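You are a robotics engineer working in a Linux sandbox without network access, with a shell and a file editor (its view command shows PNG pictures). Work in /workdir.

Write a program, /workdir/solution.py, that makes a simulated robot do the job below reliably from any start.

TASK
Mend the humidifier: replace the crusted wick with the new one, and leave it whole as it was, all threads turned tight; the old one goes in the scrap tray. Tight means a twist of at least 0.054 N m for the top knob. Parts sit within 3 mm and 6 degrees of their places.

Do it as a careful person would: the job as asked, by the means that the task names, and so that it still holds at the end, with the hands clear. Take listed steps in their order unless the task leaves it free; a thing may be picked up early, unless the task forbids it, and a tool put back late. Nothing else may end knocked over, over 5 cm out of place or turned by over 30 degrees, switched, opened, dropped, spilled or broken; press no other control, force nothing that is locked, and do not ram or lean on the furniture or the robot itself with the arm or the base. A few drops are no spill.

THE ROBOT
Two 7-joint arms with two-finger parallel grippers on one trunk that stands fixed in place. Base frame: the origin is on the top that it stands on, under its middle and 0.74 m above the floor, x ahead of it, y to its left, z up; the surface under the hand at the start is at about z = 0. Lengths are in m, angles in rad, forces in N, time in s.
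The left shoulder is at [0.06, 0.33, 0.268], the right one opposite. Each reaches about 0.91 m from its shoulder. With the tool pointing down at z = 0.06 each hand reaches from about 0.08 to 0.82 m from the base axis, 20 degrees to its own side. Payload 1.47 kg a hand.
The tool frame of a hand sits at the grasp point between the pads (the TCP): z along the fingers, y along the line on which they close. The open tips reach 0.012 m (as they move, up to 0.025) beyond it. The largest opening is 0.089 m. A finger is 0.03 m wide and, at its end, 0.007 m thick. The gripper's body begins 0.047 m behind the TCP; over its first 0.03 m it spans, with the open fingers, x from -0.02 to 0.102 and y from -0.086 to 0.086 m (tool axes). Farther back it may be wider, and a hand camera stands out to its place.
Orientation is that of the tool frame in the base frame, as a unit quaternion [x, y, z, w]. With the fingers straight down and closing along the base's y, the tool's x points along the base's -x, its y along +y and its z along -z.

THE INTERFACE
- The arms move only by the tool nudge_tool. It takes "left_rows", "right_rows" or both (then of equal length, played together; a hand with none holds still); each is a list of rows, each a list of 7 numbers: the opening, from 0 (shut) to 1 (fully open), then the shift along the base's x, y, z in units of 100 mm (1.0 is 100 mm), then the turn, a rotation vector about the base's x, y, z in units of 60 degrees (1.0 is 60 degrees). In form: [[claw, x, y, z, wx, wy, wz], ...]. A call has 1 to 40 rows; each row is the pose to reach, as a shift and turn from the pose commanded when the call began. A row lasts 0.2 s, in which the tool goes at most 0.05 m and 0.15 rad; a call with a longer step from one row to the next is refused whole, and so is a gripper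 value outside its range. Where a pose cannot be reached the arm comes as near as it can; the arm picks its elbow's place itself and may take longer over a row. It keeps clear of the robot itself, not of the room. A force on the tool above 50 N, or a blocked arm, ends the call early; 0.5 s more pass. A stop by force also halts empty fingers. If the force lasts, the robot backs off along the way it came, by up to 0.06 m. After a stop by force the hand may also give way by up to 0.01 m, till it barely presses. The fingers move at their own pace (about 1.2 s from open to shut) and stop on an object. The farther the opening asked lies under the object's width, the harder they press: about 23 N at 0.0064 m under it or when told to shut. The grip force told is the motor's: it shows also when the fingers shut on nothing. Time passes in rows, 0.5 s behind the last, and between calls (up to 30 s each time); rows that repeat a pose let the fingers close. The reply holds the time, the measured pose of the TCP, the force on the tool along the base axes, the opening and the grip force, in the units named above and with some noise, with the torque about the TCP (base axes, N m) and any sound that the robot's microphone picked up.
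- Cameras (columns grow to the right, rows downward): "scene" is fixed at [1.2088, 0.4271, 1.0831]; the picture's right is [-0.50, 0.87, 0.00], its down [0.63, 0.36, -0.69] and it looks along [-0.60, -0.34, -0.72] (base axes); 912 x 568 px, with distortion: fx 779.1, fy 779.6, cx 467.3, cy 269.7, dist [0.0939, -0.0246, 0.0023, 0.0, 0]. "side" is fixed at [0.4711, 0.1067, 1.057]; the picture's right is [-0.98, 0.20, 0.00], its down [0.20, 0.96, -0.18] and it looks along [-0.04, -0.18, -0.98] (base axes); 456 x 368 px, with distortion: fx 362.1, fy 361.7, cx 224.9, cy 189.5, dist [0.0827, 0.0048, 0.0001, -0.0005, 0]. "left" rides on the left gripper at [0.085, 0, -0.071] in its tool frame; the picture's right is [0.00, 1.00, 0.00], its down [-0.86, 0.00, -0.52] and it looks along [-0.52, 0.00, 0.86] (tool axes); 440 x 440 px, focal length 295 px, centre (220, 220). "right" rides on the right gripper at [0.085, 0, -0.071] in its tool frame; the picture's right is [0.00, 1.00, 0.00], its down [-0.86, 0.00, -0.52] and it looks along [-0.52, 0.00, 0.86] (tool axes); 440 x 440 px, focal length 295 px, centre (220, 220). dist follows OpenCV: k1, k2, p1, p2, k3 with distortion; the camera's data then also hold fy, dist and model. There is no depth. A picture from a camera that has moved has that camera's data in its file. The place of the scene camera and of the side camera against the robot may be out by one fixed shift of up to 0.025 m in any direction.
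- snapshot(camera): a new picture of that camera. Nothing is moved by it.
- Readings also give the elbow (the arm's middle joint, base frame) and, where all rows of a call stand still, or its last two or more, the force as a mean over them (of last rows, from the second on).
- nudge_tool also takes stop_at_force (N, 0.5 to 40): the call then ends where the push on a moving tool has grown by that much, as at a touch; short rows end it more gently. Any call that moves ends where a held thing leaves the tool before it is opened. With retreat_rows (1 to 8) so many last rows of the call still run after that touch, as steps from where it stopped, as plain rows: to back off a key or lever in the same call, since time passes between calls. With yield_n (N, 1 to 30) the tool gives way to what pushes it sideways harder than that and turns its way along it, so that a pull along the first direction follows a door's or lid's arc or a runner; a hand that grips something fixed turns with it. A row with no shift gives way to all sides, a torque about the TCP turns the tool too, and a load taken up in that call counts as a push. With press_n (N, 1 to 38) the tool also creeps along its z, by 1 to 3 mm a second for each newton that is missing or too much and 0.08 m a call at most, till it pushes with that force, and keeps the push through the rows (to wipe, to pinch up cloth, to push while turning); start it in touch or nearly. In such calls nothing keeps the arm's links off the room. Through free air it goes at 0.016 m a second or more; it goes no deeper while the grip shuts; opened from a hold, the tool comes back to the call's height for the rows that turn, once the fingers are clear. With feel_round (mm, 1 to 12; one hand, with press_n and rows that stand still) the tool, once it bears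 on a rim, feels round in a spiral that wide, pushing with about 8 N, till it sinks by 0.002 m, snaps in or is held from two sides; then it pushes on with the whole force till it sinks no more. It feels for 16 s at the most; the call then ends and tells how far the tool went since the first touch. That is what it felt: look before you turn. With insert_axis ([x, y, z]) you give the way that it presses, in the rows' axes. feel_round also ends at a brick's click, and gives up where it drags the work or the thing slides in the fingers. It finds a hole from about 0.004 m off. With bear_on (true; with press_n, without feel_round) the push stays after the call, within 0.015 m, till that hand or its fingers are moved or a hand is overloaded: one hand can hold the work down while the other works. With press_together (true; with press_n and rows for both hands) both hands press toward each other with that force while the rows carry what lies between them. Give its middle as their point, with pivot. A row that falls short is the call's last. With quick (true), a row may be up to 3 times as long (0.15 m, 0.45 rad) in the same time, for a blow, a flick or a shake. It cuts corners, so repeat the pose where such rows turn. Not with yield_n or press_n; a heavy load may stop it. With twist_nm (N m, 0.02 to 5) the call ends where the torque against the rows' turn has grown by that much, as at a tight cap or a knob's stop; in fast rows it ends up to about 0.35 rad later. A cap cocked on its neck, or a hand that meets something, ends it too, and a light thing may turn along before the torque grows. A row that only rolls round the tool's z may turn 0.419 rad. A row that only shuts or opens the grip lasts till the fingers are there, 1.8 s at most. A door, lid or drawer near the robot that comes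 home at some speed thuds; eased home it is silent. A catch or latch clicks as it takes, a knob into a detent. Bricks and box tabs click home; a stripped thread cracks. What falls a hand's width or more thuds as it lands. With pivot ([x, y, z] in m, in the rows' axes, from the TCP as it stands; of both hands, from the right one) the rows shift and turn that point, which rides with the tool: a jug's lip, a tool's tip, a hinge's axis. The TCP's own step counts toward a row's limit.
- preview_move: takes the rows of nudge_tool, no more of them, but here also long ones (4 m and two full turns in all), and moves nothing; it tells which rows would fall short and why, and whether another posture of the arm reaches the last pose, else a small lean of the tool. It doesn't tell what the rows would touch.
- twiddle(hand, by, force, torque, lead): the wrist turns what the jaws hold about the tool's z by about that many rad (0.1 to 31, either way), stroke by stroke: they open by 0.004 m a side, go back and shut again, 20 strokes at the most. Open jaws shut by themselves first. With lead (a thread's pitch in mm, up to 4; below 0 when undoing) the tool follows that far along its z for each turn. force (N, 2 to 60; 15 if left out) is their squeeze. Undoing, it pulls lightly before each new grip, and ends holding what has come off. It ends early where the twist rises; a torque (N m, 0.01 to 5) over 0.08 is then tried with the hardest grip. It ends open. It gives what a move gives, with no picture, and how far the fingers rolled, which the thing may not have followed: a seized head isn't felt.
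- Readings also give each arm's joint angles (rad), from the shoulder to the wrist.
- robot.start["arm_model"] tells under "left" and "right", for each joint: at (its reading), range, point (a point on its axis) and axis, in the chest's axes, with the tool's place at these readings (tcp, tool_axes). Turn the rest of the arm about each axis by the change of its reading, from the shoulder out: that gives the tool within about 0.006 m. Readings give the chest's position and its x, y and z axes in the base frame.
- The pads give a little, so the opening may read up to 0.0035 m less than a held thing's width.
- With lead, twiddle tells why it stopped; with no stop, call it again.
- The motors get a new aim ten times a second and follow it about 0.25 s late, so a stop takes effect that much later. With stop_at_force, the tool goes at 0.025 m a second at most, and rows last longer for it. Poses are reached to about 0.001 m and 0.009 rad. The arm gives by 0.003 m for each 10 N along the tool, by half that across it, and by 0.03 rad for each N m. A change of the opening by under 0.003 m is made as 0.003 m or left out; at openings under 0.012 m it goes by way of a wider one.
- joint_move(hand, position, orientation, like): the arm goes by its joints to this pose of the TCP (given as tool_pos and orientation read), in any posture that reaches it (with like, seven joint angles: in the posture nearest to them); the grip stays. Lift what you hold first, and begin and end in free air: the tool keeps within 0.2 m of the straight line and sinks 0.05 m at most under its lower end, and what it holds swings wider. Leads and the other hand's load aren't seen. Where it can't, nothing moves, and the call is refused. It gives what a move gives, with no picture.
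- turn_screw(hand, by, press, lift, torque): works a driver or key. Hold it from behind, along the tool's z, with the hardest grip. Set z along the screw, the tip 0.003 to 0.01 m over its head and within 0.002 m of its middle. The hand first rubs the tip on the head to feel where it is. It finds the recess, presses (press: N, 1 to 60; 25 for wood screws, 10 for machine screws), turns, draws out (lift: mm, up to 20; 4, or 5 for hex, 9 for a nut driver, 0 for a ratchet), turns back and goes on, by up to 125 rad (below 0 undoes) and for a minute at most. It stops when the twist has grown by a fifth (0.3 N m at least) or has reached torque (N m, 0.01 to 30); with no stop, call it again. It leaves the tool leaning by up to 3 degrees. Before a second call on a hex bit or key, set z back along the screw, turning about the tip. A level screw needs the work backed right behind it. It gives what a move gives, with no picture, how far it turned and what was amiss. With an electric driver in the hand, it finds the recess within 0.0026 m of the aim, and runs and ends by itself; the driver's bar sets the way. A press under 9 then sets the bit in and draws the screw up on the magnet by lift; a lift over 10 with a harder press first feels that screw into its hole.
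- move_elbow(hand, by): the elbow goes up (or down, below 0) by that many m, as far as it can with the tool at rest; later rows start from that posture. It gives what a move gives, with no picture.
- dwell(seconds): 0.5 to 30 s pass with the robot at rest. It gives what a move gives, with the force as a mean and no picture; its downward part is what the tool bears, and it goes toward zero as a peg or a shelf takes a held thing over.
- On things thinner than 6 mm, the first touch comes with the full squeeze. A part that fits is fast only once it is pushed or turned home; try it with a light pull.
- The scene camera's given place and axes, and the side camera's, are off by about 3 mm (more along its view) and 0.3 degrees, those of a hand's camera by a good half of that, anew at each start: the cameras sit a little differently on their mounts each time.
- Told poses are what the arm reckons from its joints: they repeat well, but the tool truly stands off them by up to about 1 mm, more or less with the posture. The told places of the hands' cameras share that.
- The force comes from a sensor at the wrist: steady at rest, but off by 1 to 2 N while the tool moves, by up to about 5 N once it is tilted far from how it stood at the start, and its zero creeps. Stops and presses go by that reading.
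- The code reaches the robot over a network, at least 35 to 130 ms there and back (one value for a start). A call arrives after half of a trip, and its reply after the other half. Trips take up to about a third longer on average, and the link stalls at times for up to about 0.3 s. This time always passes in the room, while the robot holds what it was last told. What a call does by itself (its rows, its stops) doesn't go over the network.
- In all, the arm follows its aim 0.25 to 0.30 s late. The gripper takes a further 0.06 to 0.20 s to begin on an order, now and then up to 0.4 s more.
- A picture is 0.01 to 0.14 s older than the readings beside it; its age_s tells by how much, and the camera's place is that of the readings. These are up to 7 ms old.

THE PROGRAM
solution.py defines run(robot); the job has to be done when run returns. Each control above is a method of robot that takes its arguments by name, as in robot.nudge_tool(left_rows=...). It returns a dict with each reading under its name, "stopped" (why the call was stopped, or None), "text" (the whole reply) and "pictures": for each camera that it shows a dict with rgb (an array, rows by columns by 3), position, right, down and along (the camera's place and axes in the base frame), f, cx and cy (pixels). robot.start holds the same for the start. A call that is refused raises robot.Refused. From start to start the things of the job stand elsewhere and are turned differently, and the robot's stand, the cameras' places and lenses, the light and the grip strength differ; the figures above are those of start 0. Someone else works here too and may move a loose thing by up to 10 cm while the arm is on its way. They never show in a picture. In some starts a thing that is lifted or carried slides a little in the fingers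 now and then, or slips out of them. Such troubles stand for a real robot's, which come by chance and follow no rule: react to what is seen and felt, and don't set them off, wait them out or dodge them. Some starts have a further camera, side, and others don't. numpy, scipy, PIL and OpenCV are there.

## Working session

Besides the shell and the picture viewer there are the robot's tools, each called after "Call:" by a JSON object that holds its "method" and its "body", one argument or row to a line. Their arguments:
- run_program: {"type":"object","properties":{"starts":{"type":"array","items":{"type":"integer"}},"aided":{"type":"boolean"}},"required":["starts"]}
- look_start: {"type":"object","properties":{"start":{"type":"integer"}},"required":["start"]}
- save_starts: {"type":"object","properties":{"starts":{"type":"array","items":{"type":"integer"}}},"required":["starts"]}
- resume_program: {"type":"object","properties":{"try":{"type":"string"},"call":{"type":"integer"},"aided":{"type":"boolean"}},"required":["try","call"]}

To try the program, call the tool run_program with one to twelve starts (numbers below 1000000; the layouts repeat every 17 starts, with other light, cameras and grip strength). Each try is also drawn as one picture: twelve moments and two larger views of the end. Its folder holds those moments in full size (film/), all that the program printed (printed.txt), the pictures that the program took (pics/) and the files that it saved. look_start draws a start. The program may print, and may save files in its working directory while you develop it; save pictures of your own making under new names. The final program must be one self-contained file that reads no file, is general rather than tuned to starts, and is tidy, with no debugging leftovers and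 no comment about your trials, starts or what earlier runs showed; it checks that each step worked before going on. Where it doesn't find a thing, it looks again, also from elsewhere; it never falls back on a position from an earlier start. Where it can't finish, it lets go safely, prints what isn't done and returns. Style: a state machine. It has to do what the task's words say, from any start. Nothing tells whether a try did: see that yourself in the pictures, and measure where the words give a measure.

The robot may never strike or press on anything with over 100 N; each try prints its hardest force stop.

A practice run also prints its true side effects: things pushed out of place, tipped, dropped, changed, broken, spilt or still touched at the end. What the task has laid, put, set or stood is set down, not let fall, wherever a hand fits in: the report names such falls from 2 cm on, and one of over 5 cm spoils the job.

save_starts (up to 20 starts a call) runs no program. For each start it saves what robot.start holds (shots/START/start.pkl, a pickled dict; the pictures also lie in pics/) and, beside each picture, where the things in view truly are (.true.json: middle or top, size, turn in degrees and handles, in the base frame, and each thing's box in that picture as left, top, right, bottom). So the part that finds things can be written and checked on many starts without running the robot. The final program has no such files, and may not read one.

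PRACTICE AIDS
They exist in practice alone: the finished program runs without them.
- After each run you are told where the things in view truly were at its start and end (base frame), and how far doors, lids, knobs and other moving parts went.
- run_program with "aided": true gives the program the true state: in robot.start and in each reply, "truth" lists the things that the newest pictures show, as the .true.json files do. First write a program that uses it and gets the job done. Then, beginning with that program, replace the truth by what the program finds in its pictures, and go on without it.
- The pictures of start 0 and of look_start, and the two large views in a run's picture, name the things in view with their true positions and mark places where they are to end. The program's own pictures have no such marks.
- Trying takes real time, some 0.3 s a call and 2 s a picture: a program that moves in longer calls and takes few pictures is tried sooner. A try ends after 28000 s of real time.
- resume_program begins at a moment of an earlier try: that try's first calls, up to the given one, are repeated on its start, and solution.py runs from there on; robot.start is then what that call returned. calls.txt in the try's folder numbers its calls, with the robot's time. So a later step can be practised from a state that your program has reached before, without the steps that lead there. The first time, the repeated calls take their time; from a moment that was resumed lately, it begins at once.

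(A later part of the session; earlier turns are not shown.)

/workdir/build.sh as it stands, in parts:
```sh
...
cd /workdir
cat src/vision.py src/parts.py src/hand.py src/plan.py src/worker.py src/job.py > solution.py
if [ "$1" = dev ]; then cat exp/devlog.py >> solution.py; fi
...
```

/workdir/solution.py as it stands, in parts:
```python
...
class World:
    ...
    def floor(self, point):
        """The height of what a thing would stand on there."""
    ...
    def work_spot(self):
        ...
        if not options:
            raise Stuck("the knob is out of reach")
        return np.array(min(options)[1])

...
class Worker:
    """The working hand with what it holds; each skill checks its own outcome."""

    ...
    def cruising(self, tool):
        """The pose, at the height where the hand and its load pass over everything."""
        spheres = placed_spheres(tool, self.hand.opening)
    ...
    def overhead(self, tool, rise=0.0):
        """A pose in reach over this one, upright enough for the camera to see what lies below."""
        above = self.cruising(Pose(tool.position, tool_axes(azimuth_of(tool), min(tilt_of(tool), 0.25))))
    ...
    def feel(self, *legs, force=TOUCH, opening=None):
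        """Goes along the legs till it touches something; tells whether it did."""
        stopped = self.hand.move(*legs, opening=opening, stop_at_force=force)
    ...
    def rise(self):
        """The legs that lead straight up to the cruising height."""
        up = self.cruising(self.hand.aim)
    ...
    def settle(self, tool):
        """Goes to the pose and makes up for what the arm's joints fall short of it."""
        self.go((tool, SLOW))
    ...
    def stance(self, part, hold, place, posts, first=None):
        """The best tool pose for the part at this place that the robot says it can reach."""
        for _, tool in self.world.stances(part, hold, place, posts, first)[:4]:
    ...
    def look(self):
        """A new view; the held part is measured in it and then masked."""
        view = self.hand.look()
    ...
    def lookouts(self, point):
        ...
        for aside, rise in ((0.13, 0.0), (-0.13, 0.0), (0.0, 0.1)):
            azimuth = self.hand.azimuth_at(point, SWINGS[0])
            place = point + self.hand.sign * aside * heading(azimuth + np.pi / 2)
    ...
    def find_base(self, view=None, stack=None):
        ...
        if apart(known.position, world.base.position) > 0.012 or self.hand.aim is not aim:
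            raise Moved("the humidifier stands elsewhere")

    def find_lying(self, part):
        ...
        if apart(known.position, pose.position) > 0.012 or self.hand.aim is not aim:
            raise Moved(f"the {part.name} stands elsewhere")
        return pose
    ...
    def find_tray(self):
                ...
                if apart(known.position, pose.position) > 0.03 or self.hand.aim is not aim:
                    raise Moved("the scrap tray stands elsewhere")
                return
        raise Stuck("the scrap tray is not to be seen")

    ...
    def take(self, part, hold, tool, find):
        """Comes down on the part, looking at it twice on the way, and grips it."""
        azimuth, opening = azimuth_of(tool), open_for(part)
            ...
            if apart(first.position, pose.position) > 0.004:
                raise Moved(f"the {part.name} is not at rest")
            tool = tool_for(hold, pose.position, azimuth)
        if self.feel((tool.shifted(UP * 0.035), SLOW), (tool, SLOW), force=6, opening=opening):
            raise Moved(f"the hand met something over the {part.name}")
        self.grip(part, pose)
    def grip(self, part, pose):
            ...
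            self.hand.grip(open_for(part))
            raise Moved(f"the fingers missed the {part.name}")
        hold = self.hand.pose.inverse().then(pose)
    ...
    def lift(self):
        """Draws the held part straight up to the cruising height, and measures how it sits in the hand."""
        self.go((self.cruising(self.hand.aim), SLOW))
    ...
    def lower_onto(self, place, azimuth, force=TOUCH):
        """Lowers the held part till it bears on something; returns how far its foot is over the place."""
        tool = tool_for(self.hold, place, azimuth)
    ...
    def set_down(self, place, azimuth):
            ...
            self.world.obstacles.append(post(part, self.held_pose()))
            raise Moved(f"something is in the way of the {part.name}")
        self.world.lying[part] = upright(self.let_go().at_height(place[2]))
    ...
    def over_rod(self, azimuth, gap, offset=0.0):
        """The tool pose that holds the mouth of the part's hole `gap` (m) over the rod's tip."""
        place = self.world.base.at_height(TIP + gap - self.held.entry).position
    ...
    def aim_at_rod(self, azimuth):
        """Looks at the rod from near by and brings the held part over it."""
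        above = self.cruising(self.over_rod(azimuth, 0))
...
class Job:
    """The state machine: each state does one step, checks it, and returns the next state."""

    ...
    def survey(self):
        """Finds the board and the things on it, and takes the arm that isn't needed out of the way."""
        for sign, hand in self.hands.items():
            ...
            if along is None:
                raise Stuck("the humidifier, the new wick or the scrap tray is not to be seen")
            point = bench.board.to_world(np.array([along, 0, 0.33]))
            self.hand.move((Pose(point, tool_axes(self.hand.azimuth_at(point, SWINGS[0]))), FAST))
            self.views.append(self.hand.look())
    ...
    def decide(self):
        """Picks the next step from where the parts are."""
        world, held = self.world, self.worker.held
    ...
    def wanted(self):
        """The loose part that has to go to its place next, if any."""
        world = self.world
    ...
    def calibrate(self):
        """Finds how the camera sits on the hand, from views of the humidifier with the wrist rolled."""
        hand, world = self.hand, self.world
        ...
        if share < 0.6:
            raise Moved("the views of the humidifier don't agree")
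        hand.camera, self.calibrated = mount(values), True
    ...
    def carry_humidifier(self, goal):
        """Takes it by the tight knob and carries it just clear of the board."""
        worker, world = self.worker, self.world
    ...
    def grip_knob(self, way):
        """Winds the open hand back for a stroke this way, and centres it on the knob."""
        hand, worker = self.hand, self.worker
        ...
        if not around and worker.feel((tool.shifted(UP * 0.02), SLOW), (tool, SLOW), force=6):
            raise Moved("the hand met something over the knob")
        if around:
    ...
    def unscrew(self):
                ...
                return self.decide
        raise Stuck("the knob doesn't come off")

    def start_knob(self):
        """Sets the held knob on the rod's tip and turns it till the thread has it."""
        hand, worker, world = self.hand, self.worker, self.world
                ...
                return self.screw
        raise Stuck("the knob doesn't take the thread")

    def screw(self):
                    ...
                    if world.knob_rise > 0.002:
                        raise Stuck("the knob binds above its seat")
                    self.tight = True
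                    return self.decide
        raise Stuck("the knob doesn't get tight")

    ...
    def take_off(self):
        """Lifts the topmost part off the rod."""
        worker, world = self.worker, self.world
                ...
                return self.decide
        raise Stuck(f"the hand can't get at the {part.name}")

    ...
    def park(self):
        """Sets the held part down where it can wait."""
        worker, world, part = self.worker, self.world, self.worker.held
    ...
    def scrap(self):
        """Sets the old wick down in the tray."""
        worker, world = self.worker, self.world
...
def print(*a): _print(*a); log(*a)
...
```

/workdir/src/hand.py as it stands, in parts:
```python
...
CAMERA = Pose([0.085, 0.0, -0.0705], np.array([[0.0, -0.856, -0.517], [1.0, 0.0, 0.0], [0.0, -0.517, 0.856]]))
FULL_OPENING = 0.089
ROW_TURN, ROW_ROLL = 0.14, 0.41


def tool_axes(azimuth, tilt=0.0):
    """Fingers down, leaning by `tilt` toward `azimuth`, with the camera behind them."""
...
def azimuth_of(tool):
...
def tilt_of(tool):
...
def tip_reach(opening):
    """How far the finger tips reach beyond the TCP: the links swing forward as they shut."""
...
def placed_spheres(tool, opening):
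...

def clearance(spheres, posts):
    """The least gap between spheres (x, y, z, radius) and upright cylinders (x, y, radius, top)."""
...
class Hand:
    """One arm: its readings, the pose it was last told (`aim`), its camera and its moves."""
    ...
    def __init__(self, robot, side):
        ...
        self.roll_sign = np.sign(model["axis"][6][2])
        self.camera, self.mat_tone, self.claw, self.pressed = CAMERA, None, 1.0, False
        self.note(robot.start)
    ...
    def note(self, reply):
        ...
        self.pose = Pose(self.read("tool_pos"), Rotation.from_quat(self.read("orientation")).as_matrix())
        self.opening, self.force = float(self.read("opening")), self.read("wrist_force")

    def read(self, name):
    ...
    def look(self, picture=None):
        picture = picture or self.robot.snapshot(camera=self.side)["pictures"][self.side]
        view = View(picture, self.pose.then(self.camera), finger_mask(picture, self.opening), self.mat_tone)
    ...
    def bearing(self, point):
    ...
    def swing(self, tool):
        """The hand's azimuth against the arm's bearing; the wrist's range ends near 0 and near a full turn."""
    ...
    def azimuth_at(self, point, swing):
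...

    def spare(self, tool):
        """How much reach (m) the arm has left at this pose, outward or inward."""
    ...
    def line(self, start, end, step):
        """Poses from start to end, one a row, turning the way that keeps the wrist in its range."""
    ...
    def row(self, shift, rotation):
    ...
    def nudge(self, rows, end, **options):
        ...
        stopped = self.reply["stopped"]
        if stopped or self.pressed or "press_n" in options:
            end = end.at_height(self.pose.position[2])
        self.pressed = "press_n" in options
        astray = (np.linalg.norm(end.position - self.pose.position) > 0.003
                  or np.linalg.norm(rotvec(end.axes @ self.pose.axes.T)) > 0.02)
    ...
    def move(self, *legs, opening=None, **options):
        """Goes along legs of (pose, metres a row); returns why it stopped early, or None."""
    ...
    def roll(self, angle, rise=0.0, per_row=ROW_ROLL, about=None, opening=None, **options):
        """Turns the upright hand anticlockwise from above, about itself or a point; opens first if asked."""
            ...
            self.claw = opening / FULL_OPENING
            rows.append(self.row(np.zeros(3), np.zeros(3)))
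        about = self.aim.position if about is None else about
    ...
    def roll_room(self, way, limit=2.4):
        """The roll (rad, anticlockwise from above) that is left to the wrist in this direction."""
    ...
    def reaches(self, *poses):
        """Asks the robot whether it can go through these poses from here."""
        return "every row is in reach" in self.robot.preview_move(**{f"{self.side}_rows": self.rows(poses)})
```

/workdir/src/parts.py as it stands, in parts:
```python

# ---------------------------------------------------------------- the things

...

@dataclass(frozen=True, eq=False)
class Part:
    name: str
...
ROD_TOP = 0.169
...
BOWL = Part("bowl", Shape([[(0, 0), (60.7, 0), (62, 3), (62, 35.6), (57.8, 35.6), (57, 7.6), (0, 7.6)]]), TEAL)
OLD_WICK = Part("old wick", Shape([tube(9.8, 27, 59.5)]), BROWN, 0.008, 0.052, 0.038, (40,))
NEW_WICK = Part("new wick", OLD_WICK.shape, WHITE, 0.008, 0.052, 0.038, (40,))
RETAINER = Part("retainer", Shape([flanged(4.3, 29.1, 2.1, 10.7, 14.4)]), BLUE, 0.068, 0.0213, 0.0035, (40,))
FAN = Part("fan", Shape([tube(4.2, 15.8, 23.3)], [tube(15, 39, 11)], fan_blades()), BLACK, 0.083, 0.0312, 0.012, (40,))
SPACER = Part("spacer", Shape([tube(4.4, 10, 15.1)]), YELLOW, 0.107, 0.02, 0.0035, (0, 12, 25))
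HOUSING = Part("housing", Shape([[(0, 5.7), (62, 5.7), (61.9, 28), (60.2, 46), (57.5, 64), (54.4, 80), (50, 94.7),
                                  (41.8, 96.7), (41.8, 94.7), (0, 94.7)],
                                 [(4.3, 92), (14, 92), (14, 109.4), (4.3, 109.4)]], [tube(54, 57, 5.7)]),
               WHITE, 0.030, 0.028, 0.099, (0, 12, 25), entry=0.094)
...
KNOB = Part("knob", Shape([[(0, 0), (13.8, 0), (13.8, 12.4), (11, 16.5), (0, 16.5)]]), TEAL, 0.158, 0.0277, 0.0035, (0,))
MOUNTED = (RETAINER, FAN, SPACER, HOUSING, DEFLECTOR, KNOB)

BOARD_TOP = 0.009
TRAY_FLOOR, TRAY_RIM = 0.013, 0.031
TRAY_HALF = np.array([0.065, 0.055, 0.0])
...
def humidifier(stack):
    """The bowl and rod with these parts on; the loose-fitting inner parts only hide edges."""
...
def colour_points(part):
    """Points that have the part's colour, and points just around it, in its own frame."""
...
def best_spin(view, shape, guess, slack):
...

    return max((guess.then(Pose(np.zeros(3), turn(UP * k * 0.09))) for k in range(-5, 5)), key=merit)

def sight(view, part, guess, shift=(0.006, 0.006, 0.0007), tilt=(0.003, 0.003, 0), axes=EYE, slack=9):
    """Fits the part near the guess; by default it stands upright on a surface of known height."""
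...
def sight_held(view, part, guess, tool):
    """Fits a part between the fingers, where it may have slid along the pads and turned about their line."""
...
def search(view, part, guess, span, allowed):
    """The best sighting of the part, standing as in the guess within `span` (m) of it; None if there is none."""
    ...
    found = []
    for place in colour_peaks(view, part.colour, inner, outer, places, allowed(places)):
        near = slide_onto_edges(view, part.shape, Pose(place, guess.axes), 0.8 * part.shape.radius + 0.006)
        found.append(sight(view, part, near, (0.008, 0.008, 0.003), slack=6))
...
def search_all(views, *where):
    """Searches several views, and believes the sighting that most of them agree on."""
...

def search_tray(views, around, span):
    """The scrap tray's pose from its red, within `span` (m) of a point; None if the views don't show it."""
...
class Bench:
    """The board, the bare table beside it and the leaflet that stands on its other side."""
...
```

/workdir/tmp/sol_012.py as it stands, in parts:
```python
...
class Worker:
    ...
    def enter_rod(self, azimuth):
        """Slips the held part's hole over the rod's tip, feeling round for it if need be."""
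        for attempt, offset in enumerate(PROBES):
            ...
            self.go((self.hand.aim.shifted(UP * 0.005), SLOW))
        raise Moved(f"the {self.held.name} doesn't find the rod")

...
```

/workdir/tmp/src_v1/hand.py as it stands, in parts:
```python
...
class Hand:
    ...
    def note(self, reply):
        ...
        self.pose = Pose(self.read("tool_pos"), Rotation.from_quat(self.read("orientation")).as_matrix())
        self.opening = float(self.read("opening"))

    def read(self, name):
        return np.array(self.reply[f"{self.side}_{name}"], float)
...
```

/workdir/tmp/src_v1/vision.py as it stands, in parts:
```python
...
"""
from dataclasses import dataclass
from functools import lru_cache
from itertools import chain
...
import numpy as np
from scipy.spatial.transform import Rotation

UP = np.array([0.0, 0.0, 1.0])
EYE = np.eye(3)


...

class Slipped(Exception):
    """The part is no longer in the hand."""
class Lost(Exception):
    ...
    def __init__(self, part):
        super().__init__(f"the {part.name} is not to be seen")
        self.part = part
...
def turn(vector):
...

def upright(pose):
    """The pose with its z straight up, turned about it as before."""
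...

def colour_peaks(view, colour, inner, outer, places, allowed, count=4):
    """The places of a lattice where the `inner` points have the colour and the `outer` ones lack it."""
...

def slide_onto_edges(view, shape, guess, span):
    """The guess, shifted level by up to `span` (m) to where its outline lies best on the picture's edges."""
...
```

```bash
cd /workdir && python3 exp/stats.py '014*' | grep " mount "; python3 exp/probes.py '014*'; grep -h "\[mount<" runs/014*/log.txt | grep see | awk '{for(i=1;i<=NF;i++) if($i=="lean") print $3, $(i+1)}' | sort | awk '{if($2>m[$1])m[$1]=$2} END{for(k in m) print k, m[k]}'; for r in runs/01[34]*; do f=$r/log.txt; [ -f $f ] || f=$r/printed.txt; grep -h "knob_is_free" $f | sed -e 's/   */ /g' -e 's/\[ /[/g' | awk '{printf "%s %s %s | ", $10, $16, $17} END{print ""}'; done | head -30
```

```text
deflector    mount             n  10 unsure  0 edges min 0.75 p5 0.75 med 0.81 | tint min 0.67 med 0.80 | err med 0.6 p95 0.9 max 1.0 | z mean -0.2 sd 0.3
fan          mount             n  10 unsure  0 edges min 0.76 p5 0.77 med 0.83 | tint min 0.30 med 0.42 | err med 1.3 p95 2.1 max 2.2 | z mean 0.1 sd 0.3
housing      mount             n  10 unsure  0 edges min 0.79 p5 0.81 med 0.86 | tint min 0.48 med 0.57 | err med 0.7 p95 1.2 max 1.3 | z mean -0.2 sd 0.2
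new wick     mount             n  10 unsure  0 edges min 0.73 p5 0.74 med 0.78 | tint min 0.29 med 0.36 | err med 0.9 p95 2.1 max 2.2 | z mean 0.0 sd 0.2
retainer     mount             n  10 unsure  0 edges min 0.79 p5 0.80 med 0.84 | tint min 0.24 med 0.43 | err med 1.0 p95 2.2 max 2.5 | z mean -0.2 sd 0.3
spacer       mount             n  10 unsure  0 edges min 0.74 p5 0.75 med 0.77 | tint min 0.44 med 0.50 | err med 1.0 p95 1.6 max 1.8 | z mean 0.8 sd 0.3
014_start15 new:1/1 ret:1/1 fan:1/1 spa:1/1 hou:2/1 def:1/1 kno:1/0
014_start16 new:1/1 ret:2/1 fan:1/1 spa:1/1 hou:2/1 def:1/1 kno:1/0
014_start17 new:1/1 ret:1/1 fan:1/1 spa:1/1 hou:2/1 def:1/3 kno:1/0
014_start18 
014_start19 new:1/1 ret:1/1 fan:1/1 spa:1/1 hou:4/1 def:1/1 kno:1/0
014_start20 new:1/1 ret:1/1 fan:1/1 spa:1/1 hou:2/1 def:1/1 kno:1/0
014_start21 
014_start22 new:1/1 ret:1/1 fan:1/1 spa:1/1 hou:2/1 def:1/1 kno:1/0
014_start23 new:1/1 ret:1/1 fan:1/1 spa:1/2 hou:2/1 def:1/1 kno:1/0
014_start24 new:1/1 ret:1/1 fan:1/1 spa:1/1 hou:2/1 def:1/1 kno:1/0
014_start25 new:1/1 ret:1/1 fan:2/1 spa:1/1 hou:2/1 def:1/1 kno:1/0
014_start26 new:1/1 ret:1/1 fan:6/1 spa:1/1 hou:2/1 def:1/1 kno:1/0
spacer 0.6
fan 0.7
new 0.5
retainer 0.3
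housing 0.3
deflector 0.7
0.3 0.2 0. | 
-4. 0.3 -0.4] | 
-4.5] -0.3] Tz0.01 | 
-4. 0. -0.1] | 
-3.7] -0.4] Tz0.00 | 
-5.9] -5.7] Tz-0.01 | 3.1] 0.3] Tz0.00 | 0.6 -0.4 0.2] | 
-5.9] -4. ] | 2.9] -0.2] Tz0.00 | -3.6] -0.5] Tz0.00 | 
-3.7] -0.1] Tz-0.01 | 
-5.3] -3.4] Tz0.01 | -0.7 -2.1 0.4] | -3.6] 0. ] | 
-2.4] -0.4] Tz0.01 | 
-5.9] -5.7] Tz-0.01 | 2.9] -1.9] Tz0.01 | -2.3] 0. ] | 
-6. -1.1 -1.6] | 3. 0.2 1.6] | -4.1] -0.1] Tz0.00 | 
0.7 0.8 -1.7] | 2.8] 2.4] Tz-0.01 | 0.3 -1. -0.7] | 
-2.6] -0.2] Tz-0.01 | 
-5.9] -3.7] Tz0.01 | 2.9] 0.] Tz0.01 | 0. 0. -0.1] | 

-3. 0. -0.3] | 
-6. -0.3 -4.3] | 3.1] 0.6] Tz0.02 | -4.1] -0.2] Tz0.01 | 
-6. -0.7 -2.1] | 
-3.6] 0.1] Tz-0.01 | 
-3. 0. -0.5] | 
-5.8] -3.8] Tz0.00 | 2.8] 0.8] Tz0.00 | -3.5] 0.5] Tz0.00 | 
-3.8] 0. ] | 
-5.9] -3.7] Tz0.00 | -0.5 0.8 0. | -4.9] -0.1] Tz0.00 | 
```

```bash
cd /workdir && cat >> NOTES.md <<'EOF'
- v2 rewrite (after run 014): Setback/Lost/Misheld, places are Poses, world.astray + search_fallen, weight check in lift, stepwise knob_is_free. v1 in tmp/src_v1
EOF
python3 - <<'EOF'
def sub(path, old, new, count=1):
    s = open(path).read()
    assert old in s, (path, old)
    open(path, 'w').write(s.replace(old, new, count))
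def between(path, a, b, new):
    s = open(path).read(); i = s.index(a); j = s.index(b, i) if b else len(s)
    open(path, 'w').write(s[:i] + new + s[j:])

V = 'src/vision.py'
sub(V, 'from dataclasses import dataclass\n', 'from collections import Counter\nfrom contextlib import suppress\nfrom dataclasses import dataclass\n')
sub(V, 'from scipy.spatial', 'from scipy.ndimage import maximum_filter\nfrom scipy.spatial')
sub(V, 'EYE = np.eye(3)\n', 'ZERO = np.zeros(3)\nEYE = np.eye(3)\n')
between(V, 'class Slipped', '# ------', '''class Setback(Exception):
    """A step didn't work, and is to be planned again from where things are now."""


class Misheld(Setback):
    """The held part has to be set down and taken anew."""


class Lost(Setback):
    """The part that is astray has to be looked for."""


''')
between(V, 'def upright(', '# ------', '')
between(V, 'def colour_peaks(', 'def slide_onto_edges', '''def colour_score(view, colour, inner, outer, places):
    """How far, at each of the places, the `inner` points have the colour and the `outer` ones lack it."""
    like, shown = view.likeness(places[..., None, :] + inner, colour)
    inside = like.sum(-1) / np.maximum(shown.sum(-1), 0.6 * len(inner))
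    like, shown = view.likeness(places[..., None, :] + outer, colour)
    return inside - like.sum(-1) / np.maximum(shown.sum(-1), 1)


def peaks(score, places, count=4):
    """The places of a lattice where the score peaks, best first."""
    top = (score >= maximum_filter(score, 7)) & (score > 0.08)
    return places[top][np.argsort(-score[top])[:count]]


''')

P = 'src/parts.py'
sub(P, '0.068, 0.0213, 0.0035', '0.068, 0.0213, 0.0045')
sub(P, 'MOUNTED = (RETAINER', 'REVERSIBLE = (OLD_WICK, NEW_WICK, SPACER)\nMOUNTED = (RETAINER')
sub(P, 'Pose(np.zeros(3), turn', 'Pose(ZERO, turn')
sub(P, '''    for place in colour_peaks(view, part.colour, inner, outer, places, allowed(places)):
''', '''    for place in peaks(colour_score(view, part.colour, inner, outer, places) * allowed(places), places):
''')
sub(P, '''def search_tray(''', '''def search_fallen(views, part, around, span):
    """The pose of a part that may lean, lie on its side or rest on something; None if it isn't seen."""
    steps = np.arange(-span, span, max(0.006, part.shape.radius / 4))
    places = np.stack([lattice(steps, steps) + [*around[:2], z] for z in np.arange(0, 0.18, 0.012)])
    score = np.mean([[colour_score(view, part.colour, *colour_points(part), level) for level in places]
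                     for view in views], 0)
    found = []
    for place in peaks(score, places, 3):
        view = max(views, key=lambda view: colour_score(view, part.colour, *colour_points(part), place))
        guesses = [Pose(place).turned(lean, place + UP * part.shape.height / 2) for lean in LEANS]
        rough = sorted((sight(view, part, guess, *ADRIFT, slack=18) for guess in guesses), key=lambda seen: -seen.score)
        for seen in rough[:4]:
            checks = [sight(other, part, seen.pose, *ADRIFT) for other in views]
            found.append((sum(check.score for check in checks), max(checks, key=lambda check: check.score)))
    best = max(found, key=lambda entry: entry[0], default=(0, None))[1]
    return best.pose if best and best.sure else None


def search_tray(''')
sub(P, '''@dataclass
class Sighting:''', '''ADRIFT = (0.005, 0.005, 0.005), (0.12, 0.12, 0.12)
LEANS = [ZERO] + [lean * heading(2 * np.pi * k / count)
                  for lean, count in ((0.25, 5), (0.55, 9), (0.9, 12), (np.pi / 2, 16)) for k in range(count)]


@dataclass
class Sighting:''')

H = 'src/hand.py'
sub(H, '''        self.camera, self.mat_tone, self.claw, self.pressed = CAMERA, None, 1.0, False''', '''        self.camera, self.mat_tone, self.claw = CAMERA, None, 1.0''')
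sub(H, '''        if stopped or self.pressed or "press_n" in options:
            end = end.at_height(self.pose.position[2])
        self.pressed = "press_n" in options
''', '''        if stopped or abs(end.position[2] - self.pose.position[2]) > 0.0012:
            end = end.at_height(self.pose.position[2])
''')
sub(H, 'self.row(np.zeros(3), np.zeros(3))', 'self.row(ZERO, ZERO)')
sub(H, '''        return "every row is in reach" in self.robot.preview_move(**{f"{self.side}_rows": self.rows(poses)})
''', '''        way = self.line(self.aim, poses[0], 1)
        rows = self.rows([way[len(way) // 2], *poses])
        return "every row is in reach" in self.robot.preview_move(**{f"{self.side}_rows": rows})
''')
EOF
cat > src/plan.py <<'EOF'


# ---------------------------------------------------------------- planning

SWINGS = np.radians([45, 58, 35, 72, 88, 105, 125, 150, 25])
WIDEST_SWING = 3.5
OTHER_TILTS = (0, 20, 40, -20, -40)
CRUISE = 0.197
SPARE_OPENING = 0.016


def open_for(part):
    return part.width + SPARE_OPENING


def intended_hold(part, degrees):
    """The part's pose in the tool frame when the hand takes it with this lean."""
    corner = np.array([0.011 * abs(degrees) / 40 - 0.015, 0, part.grip])
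    tcp = corner - tool_axes(0.0, np.radians(abs(degrees))) @ [0.015, 0, tip_reach(part.width)]
    return Pose(tcp * [np.copysign(1, degrees), 1, 1], tool_axes(0.0, np.radians(degrees))).inverse()


def hold_tilt(hold):
    """The lean (degrees) that the hand has when the held part is upright."""
    return np.degrees(np.arctan2(-hold.axes[0, 2], -hold.axes[2, 2]))


def tool_for(hold, place, azimuth):
    """The tool pose, heading along `azimuth`, at which the held part has the pose `place`."""
    tool = hold.inverse()
    return place.then(Pose(ZERO, turn(UP * (azimuth - azimuth_of(tool))))).then(tool)


def post(part, pose):
    """An upright cylinder (x, y, radius, top) round the part."""
    hull = pose.to_world(part.shape.hull())
    middle = (hull.min(0) + hull.max(0)) / 2
    return [*middle[:2], apart(hull, middle).max(), hull[:, 2].max()]


class World:
    """Where everything is believed to be, and where the hand has room to work."""

    def __init__(self, hand, bench, base, tray, wick):
        self.hand, self.bench, self.base, self.tray = hand, bench, base, tray
        self.stack = (OLD_WICK, *MOUNTED)       # the parts on the rod, from below
        self.lying = {NEW_WICK: wick}           # the loose parts
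        self.astray = None                      # a loose part that wasn't set down where it is
        self.obstacles = list(bench.leaflet)
        self.knob_rise = 0.0                    # how far up its thread the knob is

    def seat(self, part):
        return self.base.at_height(BOARD_TOP + part.seat)

    def knob(self):
        return self.seat(KNOB).shifted(UP * self.knob_rise)

    def on_rod(self, pose):
        return apart(pose.position, self.base.position) < 0.004 and pose.lean < 0.06

    def in_tray(self, pose):
        return (np.abs(self.tray.to_local(pose.position)) < TRAY_HALF - 0.02)[:2].all()

    def on_floor(self, pose):
        """The upright pose on the tray, board or table under this one."""
        return Pose(pose.position).at_height(TRAY_FLOOR if self.in_tray(pose) else self.bench.surface(pose.position)[2])

    def settled(self, pose):
        """A sighted pose without its spin, made true where the part is on the rod or flat on the floor."""
        if self.on_rod(pose):
            return self.base.at_height(pose.position[2])
        if pose.lean < 0.05 and abs(pose.position[2] - self.on_floor(pose).position[2]) < 0.003:
            return self.on_floor(pose)
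        return Pose(pose.position, turn(unit(np.cross(UP, pose.axes[:, 2])) * pose.lean))

    def cruise(self):
        """The height that passes over everything."""
        return max([CRUISE] + [post(part, pose)[3] + 0.015 for part, pose in self.lying.items()])

    def posts(self, *without):
        """Everything that the hand has to keep clear of, but for the things named."""
        posts = [post(part, pose) for part, pose in self.lying.items() if part not in without]
        if BOWL not in without:
            posts += [post(part, self.seat(part)) for part in (BOWL, *self.stack)]
            posts.append([*self.base.position[:2], 0.005, BOARD_TOP + ROD_TOP])
        if "tray" not in without:
            corners = self.tray.to_world(lattice([-0.03, 0.03], [-0.02, 0.02]).reshape(-1, 3))
            posts += [[x, y, 0.048, TRAY_RIM] for x, y, _ in corners]
        return np.reshape(posts + self.obstacles, (-1, 4))

    def stances(self, part, hold, place, posts, first=None):
        """Tool poses that have the part at `place` and can lift it from there, as (cost, pose), best first."""
        azimuths = [] if first is None else [first]
        if place.lean > 0.2:
            toward = np.arctan2(place.axes[1, 2], place.axes[0, 2])
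            azimuths += [toward, toward + np.pi]
        azimuths += [self.hand.azimuth_at(place.position, swing) for swing in SWINGS]
        options = []
        for rank, azimuth in enumerate(azimuths):
            tool = tool_for(hold, place, azimuth)
            spare = min(self.hand.spare(tool), self.hand.spare(tool.shifted(UP * (CRUISE - place.position[2]))))
            level = abs(tool.axes[2, 1]) < 0.26 and tilt_of(tool) < 1
            if spare > 0 and level and 0.3 < self.hand.swing(tool) < WIDEST_SWING:
                spheres = placed_spheres(tool, open_for(part))
                gap = clearance(spheres, posts)
                cost = 0.002 * rank + max(0, 0.025 - gap) + 0.5 * max(0, 0.02 - spare)
                if gap > 0.003 and lowest(spheres) > self.bench.surface(place.position)[2]:
                    options.append((cost - 0.02 * (azimuth is first), tool))
        return sorted(options, key=lambda option: option[0])

    def rod_tilts(self, part):
        """The leans with which the part can be taken off or put on the rod, best first."""
        options = {tilt: self.stances(part, intended_hold(part, tilt), self.seat(part), self.posts(BOWL, part))
                   for tilt in part.tilts}
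        return sorted((tilt for tilt in options if options[tilt]), key=lambda tilt: options[tilt][0][0] + tilt * 4e-4)

    def needed_room(self, part):
        """The room that the hand will need for the wicks, as spheres."""
        jobs = [(self.seat(OLD_WICK), self.posts(BOWL, part)), (Pose(self.tray.position), self.posts("tray", part))]
        if NEW_WICK in self.lying:
            jobs.append((self.lying[NEW_WICK], self.posts(NEW_WICK, part)))
        best = [self.stances(OLD_WICK, intended_hold(OLD_WICK, 40), *job)[:1] for job in jobs]
        return np.vstack([np.zeros((0, 4))] + [placed_spheres(tool, open_for(OLD_WICK)) for _, tool in sum(best, [])])

    def free_spot(self, part, holds, posts, room):
        """A place near the humidifier where the part can stand and be handled with each of these holds."""
        radius = part.shape.radius
        spots, to_edge = self.bench.surface(self.bench.cells[::3, ::3]), self.bench.to_edge[::3, ::3]
        flat = np.abs(self.bench.beyond_board(spots)) > radius + 0.014
        usable = flat & (self.bench.on_board(spots) | (to_edge > radius + 0.03)) & self.bench.open_at(spots)
        spots, to_edge = spots[usable], to_edge[usable]
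        gap = (apart(spots[:, None], posts) - posts[:, 2]).min(1) - radius
        cost = apart(spots, self.base.position) + 2 * np.maximum(0, 0.05 - gap) + 2 * np.maximum(0, 0.12 - to_edge)
        order = [i for i in np.argsort(cost) if gap[i] > 0.018]
        for margin, limit in ((0.02, 0.008), (0.008, 0.02), (-1, 1)):
            for spot in spots[order]:
                if clearance(room, np.array([[*spot[:2], radius, spot[2] + part.shape.height]])) < margin:
                    continue
                options = [self.stances(part, hold, Pose(spot), posts) for hold in holds]
                if all(options) and max(option[0][0] for option in options) < limit:
                    return Pose(spot), options[0][0][1]
        return None

    def parking_spot(self, part, hold):
        """A spot for the held part, from which it can go on the rod, that leaves room for the parts to come."""
        posts, room = self.posts(part), self.needed_room(part)
        to_come = self.stack if OLD_WICK in self.stack else ()
        for other in (RETAINER, FAN, HOUSING):
            tilts = self.rod_tilts(other) if other in to_come else []
            found = tilts and self.free_spot(other, [intended_hold(other, tilts[0])], posts, room)
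            if found:
                posts = np.vstack([posts, post(other, found[0])])
                room = np.vstack([room, placed_spheres(found[1], open_for(other))])
        holds = [hold] + [intended_hold(part, tilt) for tilt in self.rod_tilts(part)[:1]]
        found = self.free_spot(part, holds, posts, room) or self.free_spot(part, holds, self.posts(part), room[:0])
        if not found:
            raise Stuck(f"there is no room to set the {part.name} down")
        return found[0]

    def knob_spare(self, point):
        """The reach that the arm has left when it turns the knob of a humidifier standing there."""
        return self.hand.spare(tool_for(intended_hold(KNOB, 0), Pose(point).at_height(CRUISE), 0.0))

    def clear_way(self, goal):
        """The least gap to other things as the humidifier goes straight to the goal."""
        way, posts = np.linspace(self.base.position, goal, 8)[1:], self.posts(BOWL)
        return (apart(way[:, None], posts) - posts[:, 2]).min() - BOWL.shape.radius

    def work_spot(self):
        """The nearest place on the board where the arm can turn the knob with ease."""
        steps = np.arange(-0.2, 0.2, 0.01)
        spots = (lattice(steps, steps) + self.base.position).reshape(-1, 3)
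        spots = spots[self.bench.beyond_board(spots) < -BOWL.shape.radius - 0.012]
        options = [(apart(spot, self.base.position) + 3 * max(0, 0.04 - self.clear_way(spot)), tuple(spot))
                   for spot in spots if self.knob_spare(spot) > 0.03 and self.clear_way(spot) > 0.01]
        if not options:
            raise Stuck("the knob is out of reach")
        return np.array(min(options)[1])
EOF
cat > src/worker.py <<'EOF'


# ---------------------------------------------------------------- looking, taking and putting

FAST, CARRY, SLOW, FEEL = 0.04, 0.03, 0.015, 0.002     # metres a row
TOUCH = 3.5                                             # N
HEAVY = 2.7                                             # N, more than any one part weighs
NEAR = 0.05
TIP = BOARD_TOP + ROD_TOP
PROBES = [ZERO] + [radius * heading(2 * np.pi * (k + offset) / count)
                   for radius, count, offset in ((0.0015, 6, 0), (0.0028, 9, 0.5)) for k in range(count)]


class Worker:
    """The working hand with what it holds; each skill checks its own outcome."""

    def __init__(self, hand, world):
        self.hand, self.world = hand, world
        self.held = None
        self.gripped = self.hold = None         # the part's pose in the tool frame: as taken, as last seen
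        self.empty_force = hand.force
        self.azimuths = {}                      # the hand's heading where it left a part

    # moving

    def held_pose(self):
        return self.hand.pose.then(self.hold)

    def load(self):
        return (self.empty_force - self.hand.force)[2]

    def cruising(self, tool):
        """The pose, at the height where the hand and its load pass over everything."""
        bottom = lowest(placed_spheres(tool, self.hand.opening))
        if self.held:
            bottom = min(bottom, tool.then(self.hold).to_world(self.held.shape.hull())[:, 2].min())
        return tool.shifted(UP * (self.world.cruise() - bottom))

    def overhead(self, tool, rise=0.0):
        """A pose in reach over this one, upright enough for the camera to see what lies below."""
        above = self.cruising(Pose(tool.position, tool_axes(azimuth_of(tool), min(tilt_of(tool), 0.25))))
        inward = -heading(self.hand.bearing(tool.position))
        options = [above.shifted(UP * rise + inward * 0.01 * k) for k in sorted(range(-20, 40), key=abs)]
        return next((pose for pose in options if self.hand.spare(pose) > 0), options[0])

    def check_hold(self):
        part = self.held
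        if part and self.hand.opening < part.width - 0.005:
            self.held = None
            if part in self.world.stack:
                raise Setback(f"the fingers have come off the {part.name}")
            self.world.lying[part], self.world.astray = self.world.on_floor(self.held_pose()), part
            raise Lost(f"the {part.name} has slipped from the fingers")

    def go(self, *legs, **options):
        stopped = self.hand.move(*legs, **options)
        self.check_hold()
        if stopped:
            raise Setback("the arm was stopped on its way")

    def feel(self, *legs, force=TOUCH, opening=None):
        """Goes along the legs till it touches something; tells whether it did."""
        stopped = self.hand.move(*legs, opening=opening, stop_at_force=force)
        self.check_hold()
        return bool(stopped)

    def rise(self):
        """The legs that lead straight up to the cruising height."""
        up = self.cruising(self.hand.aim)
        return [(up, CARRY)] * 2 if up.position[2] > self.hand.aim.position[2] + 0.004 else []

    def travel(self, goal, opening=None):
        self.go(*self.rise(), (goal, CARRY if self.held else FAST), opening=opening)

    def settle(self, tool):
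        """Goes to the pose and makes up for what the arm's joints fall short of it."""
        self.go((tool, SLOW))
        miss = (tool.position - self.hand.pose.position) * [1, 1, 0]
        if np.linalg.norm(miss) > 0.0004:
            self.go((tool.shifted(miss), SLOW))

    def stance(self, part, hold, place, posts, first=None):
        """The best tool pose for the part at this place that the robot says it can reach."""
        for _, tool in self.world.stances(part, hold, place, posts, first)[:4]:
            if self.hand.reaches(self.cruising(tool), tool):
                return tool
        return None

    # looking

    def look(self):
        """A new view; the held part is measured in it and then masked."""
        view = self.hand.look()
        if self.held:
            self.measure_hold(view)
            view.hide(self.held_pose().to_world(self.held.shape.hull()))
        return view

    def measure_hold(self, view):
        """Fits the held part, whose height and lean stay as gripped unless it has slid; tells whether it is seen."""
        tool, gripped = self.hand.pose, self.hand.pose.then(self.gripped)
        seen = sight_held(view, self.held, self.held_pose(), tool)
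        if seen.edges < 0.5:
            return False
        slide = gripped.inverse().then(seen.pose)
        if abs(slide.position[2]) > 0.002 or slide.lean > 0.05:
            self.gripped = tool.inverse().then(seen.pose)
        else:
            seen = sight(view, self.held, gripped, (0.002, 0.002, 0.0002), (0.01, 0.01, 0), gripped.axes, slack=5)
        self.hold = tool.inverse().then(seen.pose)
        return True

    def look_from(self, point, rise=0.0):
        self.travel(self.overhead(Pose(point, tool_axes(self.hand.azimuth_at(point, SWINGS[0]))), rise))
        return self.look()

    def lookouts(self, point, rise=0.0):
        """Views of a point's surroundings from either side and from higher up."""
        azimuth = self.hand.azimuth_at(point, SWINGS[0])
        for aside in (0.13, -0.13):
            place = point + self.hand.sign * aside * heading(azimuth + np.pi / 2)
            yield self.look_from(place if self.world.bench.open_at(place) else point - 0.1 * heading(azimuth), rise)
        yield self.look_from(point, rise + 0.1)

    def find(self, part, guess, view):
        """Where the part stands: near the guess in this view, else wherever a search shows it; None if nowhere."""
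        seen = sight(view, part, guess)
        if seen.sure:
            return seen.pose
        for view in chain([view], self.lookouts(guess.position)):
            seen = search(view, part, guess, 0.14, self.world.bench.open_at)
            if seen:
                return sight(view, part, self.world.on_floor(seen.pose)).pose
        return None

    def find_base(self, view=None, stack=None):
        world, known, aim = self.world, self.world.base, self.hand.aim
        pose = self.find(humidifier(stack or world.stack), known, view or self.look())
        if not pose:
            raise Setback("the humidifier is not to be seen")
        world.base = Pose(pose.to_world(UP * ROD_TOP)).at_height(BOARD_TOP)
        if apart(known.position, world.base.position) > 0.012 or self.hand.aim is not aim:
            raise Setback("the humidifier stands elsewhere")

    def find_mounted(self, part):
        self.find_base()
        return self.world.seat(part)

    def find_lying(self, part):
        world, known, aim, view = self.world, self.world.lying[part], self.hand.aim, self.look()
        if part is world.astray:
            seen = sight(view, part, known, *ADRIFT)
            pose = seen.pose if seen.sure else None
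        else:
            pose = self.find(part, known, view)
        if not pose:
            world.astray = part
            raise Lost(f"the {part.name} is not in its place")
        world.lying[part] = pose = world.settled(pose)
        if apart(known.position, pose.position) > 0.012 or self.hand.aim is not aim:
            raise Setback(f"the {part.name} stands elsewhere")
        return pose

    def find_tray(self):
        known, aim = self.world.tray, self.hand.aim
        for view in chain([self.look()], self.lookouts(known.position)):
            pose = search_tray([view], known.position, 0.24)
            if pose:
                self.world.tray = pose
                if apart(known.position, pose.position) > 0.03 or self.hand.aim is not aim:
                    raise Setback("the scrap tray stands elsewhere")
                return
        raise Setback("the scrap tray is not to be seen")

    def find_astray(self, part):
        """Looks for a part that may have come to rest anyhow: on the rod, on the floor or on something else."""
        world, last, views = self.world, self.world.lying[part], []
        for view in chain([self.look_from(last.position, 0.03)], self.lookouts(last.position, 0.03)):
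            views.append(view)
            standing = search(view, part, last, 0.2, world.bench.open_at)
            for guess in [world.seat(part)] + ([standing.pose] if standing else []):
                seen = sight(view, part, guess, *ADRIFT)
                if seen.edges > 0.75 and seen.tint > 0.15:
                    return seen.pose
        return search_fallen(views, part, last.position, 0.25)

    # taking

    def take(self, part, hold, tool, find):
        """Comes down on the part, looking at it twice on the way, and grips it."""
        hand, azimuth, opening = self.hand, azimuth_of(tool), open_for(part)
        self.travel(self.overhead(tool))
        pose = find(part)
        tool = tool_for(hold, pose, azimuth)
        if apart(hand.aim.position, tool.position) > 0.003 or hand.aim.position[2] > tool.position[2] + 0.065:
            near = tool.shifted(UP * NEAR)
            over = max(self.cruising(tool), near, key=lambda pose: pose.position[2])
            self.go((over, FAST), (near, CARRY), opening=opening)
            first, pose = pose, find(part)
            if apart(first.position, pose.position) > 0.005:
                raise Setback(f"the {part.name} is not at rest")
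            tool = tool_for(hold, pose, azimuth)
        if self.feel((tool.shifted(UP * 0.035), SLOW), (tool, SLOW), force=6, opening=opening):
            raise Setback(f"the hand met something over the {part.name}")
        self.grip(part, pose)

    def grip(self, part, pose):
        self.empty_force = self.hand.force
        self.hand.grip(part.width - 0.008)
        if abs(self.hand.opening - part.width) > 0.004:
            self.hand.grip(open_for(part))
            raise Setback(f"the fingers missed the {part.name}")
        hold = self.hand.pose.inverse().then(pose)
        self.held = part
        self.hold = self.gripped = Pose(hold.position * [1, 0, 1], hold.axes)

    def lift(self):
        """Draws the held part straight up to the cruising height, and measures how it sits in the hand."""
        low, part = self.hand.aim, self.held
        self.go((self.cruising(low), SLOW))
        if self.load() > HEAVY:
            self.feel((low.shifted(-UP * 0.005), 2 * FEEL))
            self.world.stack += (part,)
            raise Setback(f"the humidifier comes up with the {part.name}")
        if not self.measure_hold(self.hand.look()):
            raise Misheld(f"the {part.name} sits badly in the fingers")

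    # putting

    def let_go(self):
        """Opens the fingers and draws them up from the part."""
        opening, self.held = open_for(self.held), None
        self.go((self.hand.aim, 1), (self.hand.aim.shifted(UP * NEAR), SLOW), opening=opening)

    def lower_onto(self, place, azimuth, force=TOUCH):
        """Lowers the held part till it bears on something; returns how far its foot is over the place."""
        tool = tool_for(self.hold, place, azimuth)
        near = tool.shifted(UP * 0.009)
        legs = [(near, SLOW)] if self.hand.aim.position[2] > near.position[2] else []
        self.feel(*legs, (tool.shifted(-UP * 0.012), FEEL), force=force)
        return self.held_pose().position[2] - place.position[2]

    def set_down(self, place, azimuth):
        part, tool = self.held, tool_for(self.hold, place, azimuth)
        self.go(*self.rise(), (self.cruising(tool), CARRY), (tool.shifted(UP * NEAR), CARRY))
        self.look()
        if self.lower_onto(place, azimuth) > 0.014:
            self.world.obstacles.append(post(part, self.held_pose()))
            raise Setback(f"something is in the way of the {part.name}")
        self.world.lying[part], self.azimuths[part, "lying"] = self.world.on_floor(self.held_pose()), azimuth
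        self.let_go()
        self.find_lying(part)

    def over_rod(self, azimuth, gap, offset=ZERO):
        """The tool pose that holds the mouth of the part's hole `gap` (m) over the rod's tip."""
        return tool_for(self.hold, self.world.base.at_height(TIP + gap - self.held.entry).shifted(offset), azimuth)

    def aim_at_rod(self, azimuth):
        """Looks at the rod from near by and brings the held part over it."""
        above = self.cruising(self.over_rod(azimuth, 0))
        if tilt_of(above) > 0.5:
            self.go((above.shifted(-0.06 * heading(azimuth)), CARRY))
            self.find_base()
        self.go((self.cruising(self.over_rod(azimuth, 0)), CARRY))
        self.find_base()

    def enter_rod(self, azimuth):
        """Slips the held part's hole over the rod's tip, feeling round for it if need be."""
        for attempt, offset in enumerate([ZERO, *PROBES]):
            if attempt == 1:
                self.go(*self.rise())
                self.aim_at_rod(azimuth)
            if self.held.entry and attempt < 2:
                self.feel((self.over_rod(azimuth, 0.012), SLOW))
            self.settle(self.over_rod(azimuth, 0.004, offset))
            self.feel((self.hand.aim.shifted(-UP * 0.013), FEEL))
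            if self.held_pose().to_world(UP * self.held.entry)[2] < TIP - 0.006:
                return
            self.go((self.hand.aim.shifted(UP * 0.005), SLOW))
        raise Misheld(f"the {self.held.name} doesn't find the rod")

    def slide_home(self, azimuth, hanging):
        """Lowers the held part along the rod, easing it aside where it catches; `hanging` is the force off the rod."""
        seat, best, probe = self.world.seat(self.held).position[2], np.inf, 0
        place = Pose(self.held_pose().position).at_height(seat)
        while probe < len(PROBES):
            gap = self.lower_onto(place.shifted(PROBES[probe]), azimuth, force=5)
            if gap < 0.003 or (gap < 0.008 and probe > 5):
                return
            probe += 1
            if gap < best - 0.002:
                push = np.clip(self.hand.force - hanging, -2.5, 2.5)
                place, best, probe = Pose(self.held_pose().position + 0.0004 * push).at_height(seat), gap, 0
            self.go((self.hand.aim.shifted(UP * 0.003), SLOW))
        raise Misheld(f"the {self.held.name} doesn't go down to its seat")
EOF
cat > src/job.py <<'EOF'


# ---------------------------------------------------------------- the job

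ASSEMBLY = (NEW_WICK, *MOUNTED)
PITCH = 0.00125
THREAD_LENGTH = 0.0075
PRESS = 5               # N, keeps the bowl from turning with the knob
TIGHT = 0.08            # N m, with a margin over what the task asks
UNDO, DO_UP = 1, -1
PATIENCE = 5            # how often the same setback is put up with


class Job:
    """The state machine: each state does one step, checks it, and returns the next state."""

    def __init__(self, robot):
        self.robot = robot
        self.hand = self.world = self.worker = None
        self.home = None            # where the humidifier stood before it was brought closer
        self.calibrated, self.tight = False, True

    def survey(self):
        """Finds the board and the things on it, and takes the arm that isn't needed out of the way."""
        hands = {1: Hand(self.robot, "left"), -1: Hand(self.robot, "right")}
        views = [hand.look(self.robot.start["pictures"][hand.side]) for hand in hands.values()]
        for sign, hand in hands.items():
            hand.move((Pose([0.27, sign * 0.22, 0.42], tool_axes(0.0)), FAST))
            views.append(hand.look())
        bench = Bench(views)
        self.hand, idle = hands[bench.free_side], hands[-bench.free_side]
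        idle.move((idle.upright_at(np.array([0.3, idle.sign * 0.4, 0.42])), FAST))
        middle = Pose(bench.board.position)
        for along in (-0.2, 0.05, -0.1, None):
            base = search_all(views, humidifier((OLD_WICK, *MOUNTED)), middle, 0.33, bench.on_board)
            wick = search_all(views, NEW_WICK, middle, 0.33, bench.on_board)
            tray = search_tray(views, middle.position, 0.42)
            if base and wick and tray:
                break
            if along is None:
                raise Stuck("the humidifier, the new wick or the scrap tray is not to be seen")
            self.hand.move((self.hand.upright_at(bench.board.to_world(np.array([along, 0, 0.33]))), FAST))
            views.append(self.hand.look())
        base, wick = (Pose(seen.pose.position).at_height(BOARD_TOP) for seen in (base, wick))
        self.world = World(self.hand, bench, base, tray, wick)
        self.worker = Worker(self.hand, self.world)
        return self.decide

    def decide(self):
        """Picks the next step from where the parts are."""
        hand, worker, world = self.hand, self.worker, self.world
        if worker.held in world.stack:
            worker.let_go()
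        if hand.swing(hand.aim) > WIDEST_SWING:
            hand.roll(hand.roll_room(-hand.sign))
        if worker.held:
            return self.scrap if worker.held is OLD_WICK else self.mount if worker.held is self.wanted() else self.park
        if world.astray:
            return self.fetch
        if OLD_WICK in world.stack:
            if KNOB not in world.stack:
                return self.take_off
            if self.tight and world.knob_spare(world.base.position) < 0.012:
                return self.bring_closer
            return self.unscrew if self.calibrated else self.calibrate
        if self.wanted():
            return self.fetch
        if not self.tight:
            return self.screw
        return self.inspect if self.home is None else self.put_back

    def wanted(self):
        """The loose part that has to go to its place next, if any."""
        world = self.world
        if OLD_WICK in world.stack:
            return None
        if OLD_WICK in world.lying and not world.in_tray(world.lying[OLD_WICK]):
            return OLD_WICK
        return ASSEMBLY[len(world.stack)] if len(world.stack) < len(ASSEMBLY) else None

    def calibrate(self):
        """Finds how the camera sits on the hand, from views of the humidifier with the wrist rolled."""
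        hand, world = self.hand, self.world
        point = world.base.at_height(0.235).position - 0.025 * heading(hand.bearing(world.base.position))
        self.worker.travel(hand.upright_at(point), open_for(KNOB))
        shots = []
        for k in range(4):
            if k:
                hand.roll(hand.sign * 1.55)
            shots.append((hand.look(), hand.pose))
            self.worker.find_base(shots[-1][0])

        def mount(values):
            return CAMERA.then(Pose(values[:3], turn(values[3:6])))

        def scene(values):
            for view, tool in shots:
                view.camera = tool.then(mount(values))
            return [(view, humidifier(world.stack).shape, world.base.shifted(values[6:])) for view, _ in shots]

        values, share = fit(scene, (0.0015, 0.0015, 0.003, 0.003, 0.003, 0.003, 0.005, 0.005, 0.0003))
        if share < 0.6:
            raise Setback("the views of the humidifier don't agree")
        hand.camera, self.calibrated = mount(values), True
        world.base = world.base.shifted(values[6:] * [1, 1, 0])
        return self.decide

    # the humidifier as a whole

    def carry_humidifier(self, goal):
        """Takes it by the tight knob and carries it just clear of the board."""
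        hand, worker, world = self.hand, self.worker, self.world
        hold = intended_hold(KNOB, 25)
        far = max(world.base.position, goal, key=lambda point: apart(point, hand.shoulder))
        tool = worker.stance(KNOB, hold, Pose(far + UP * KNOB.seat), world.posts(BOWL))
        if not tool:
            raise Stuck("the knob is out of reach")
        worker.take(KNOB, hold, tool_for(hold, world.seat(KNOB), azimuth_of(tool)), worker.find_mounted)
        start, end = hand.aim, hand.aim.shifted(goal - world.base.position)
        try:
            worker.go((start.shifted(UP * 0.006), FEEL), (end.shifted(UP * 0.006), 0.008), (end, FEEL))
        finally:
            world.base = Pose(worker.held_pose().position).at_height(BOARD_TOP)
        worker.let_go()
        worker.find_base()

    def bring_closer(self):
        self.home = self.world.base.position if self.home is None else self.home
        self.carry_humidifier(self.world.work_spot())
        return self.decide

    def put_back(self):
        if self.world.clear_way(self.home) < 0.005:
            raise Stuck("the humidifier's place is no longer free")
        self.carry_humidifier(self.home)
        self.home = None
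        return self.decide

    # the knob

    def see_knob(self):
        """Finds the humidifier's axis, and how far up its thread the knob is."""
        world, view = self.world, self.hand.look()
        hidden = view.hidden
        view.hide(world.knob().to_world(KNOB.shape.hull()))
        self.worker.find_base(view, world.stack[:-1])
        view.hidden = hidden
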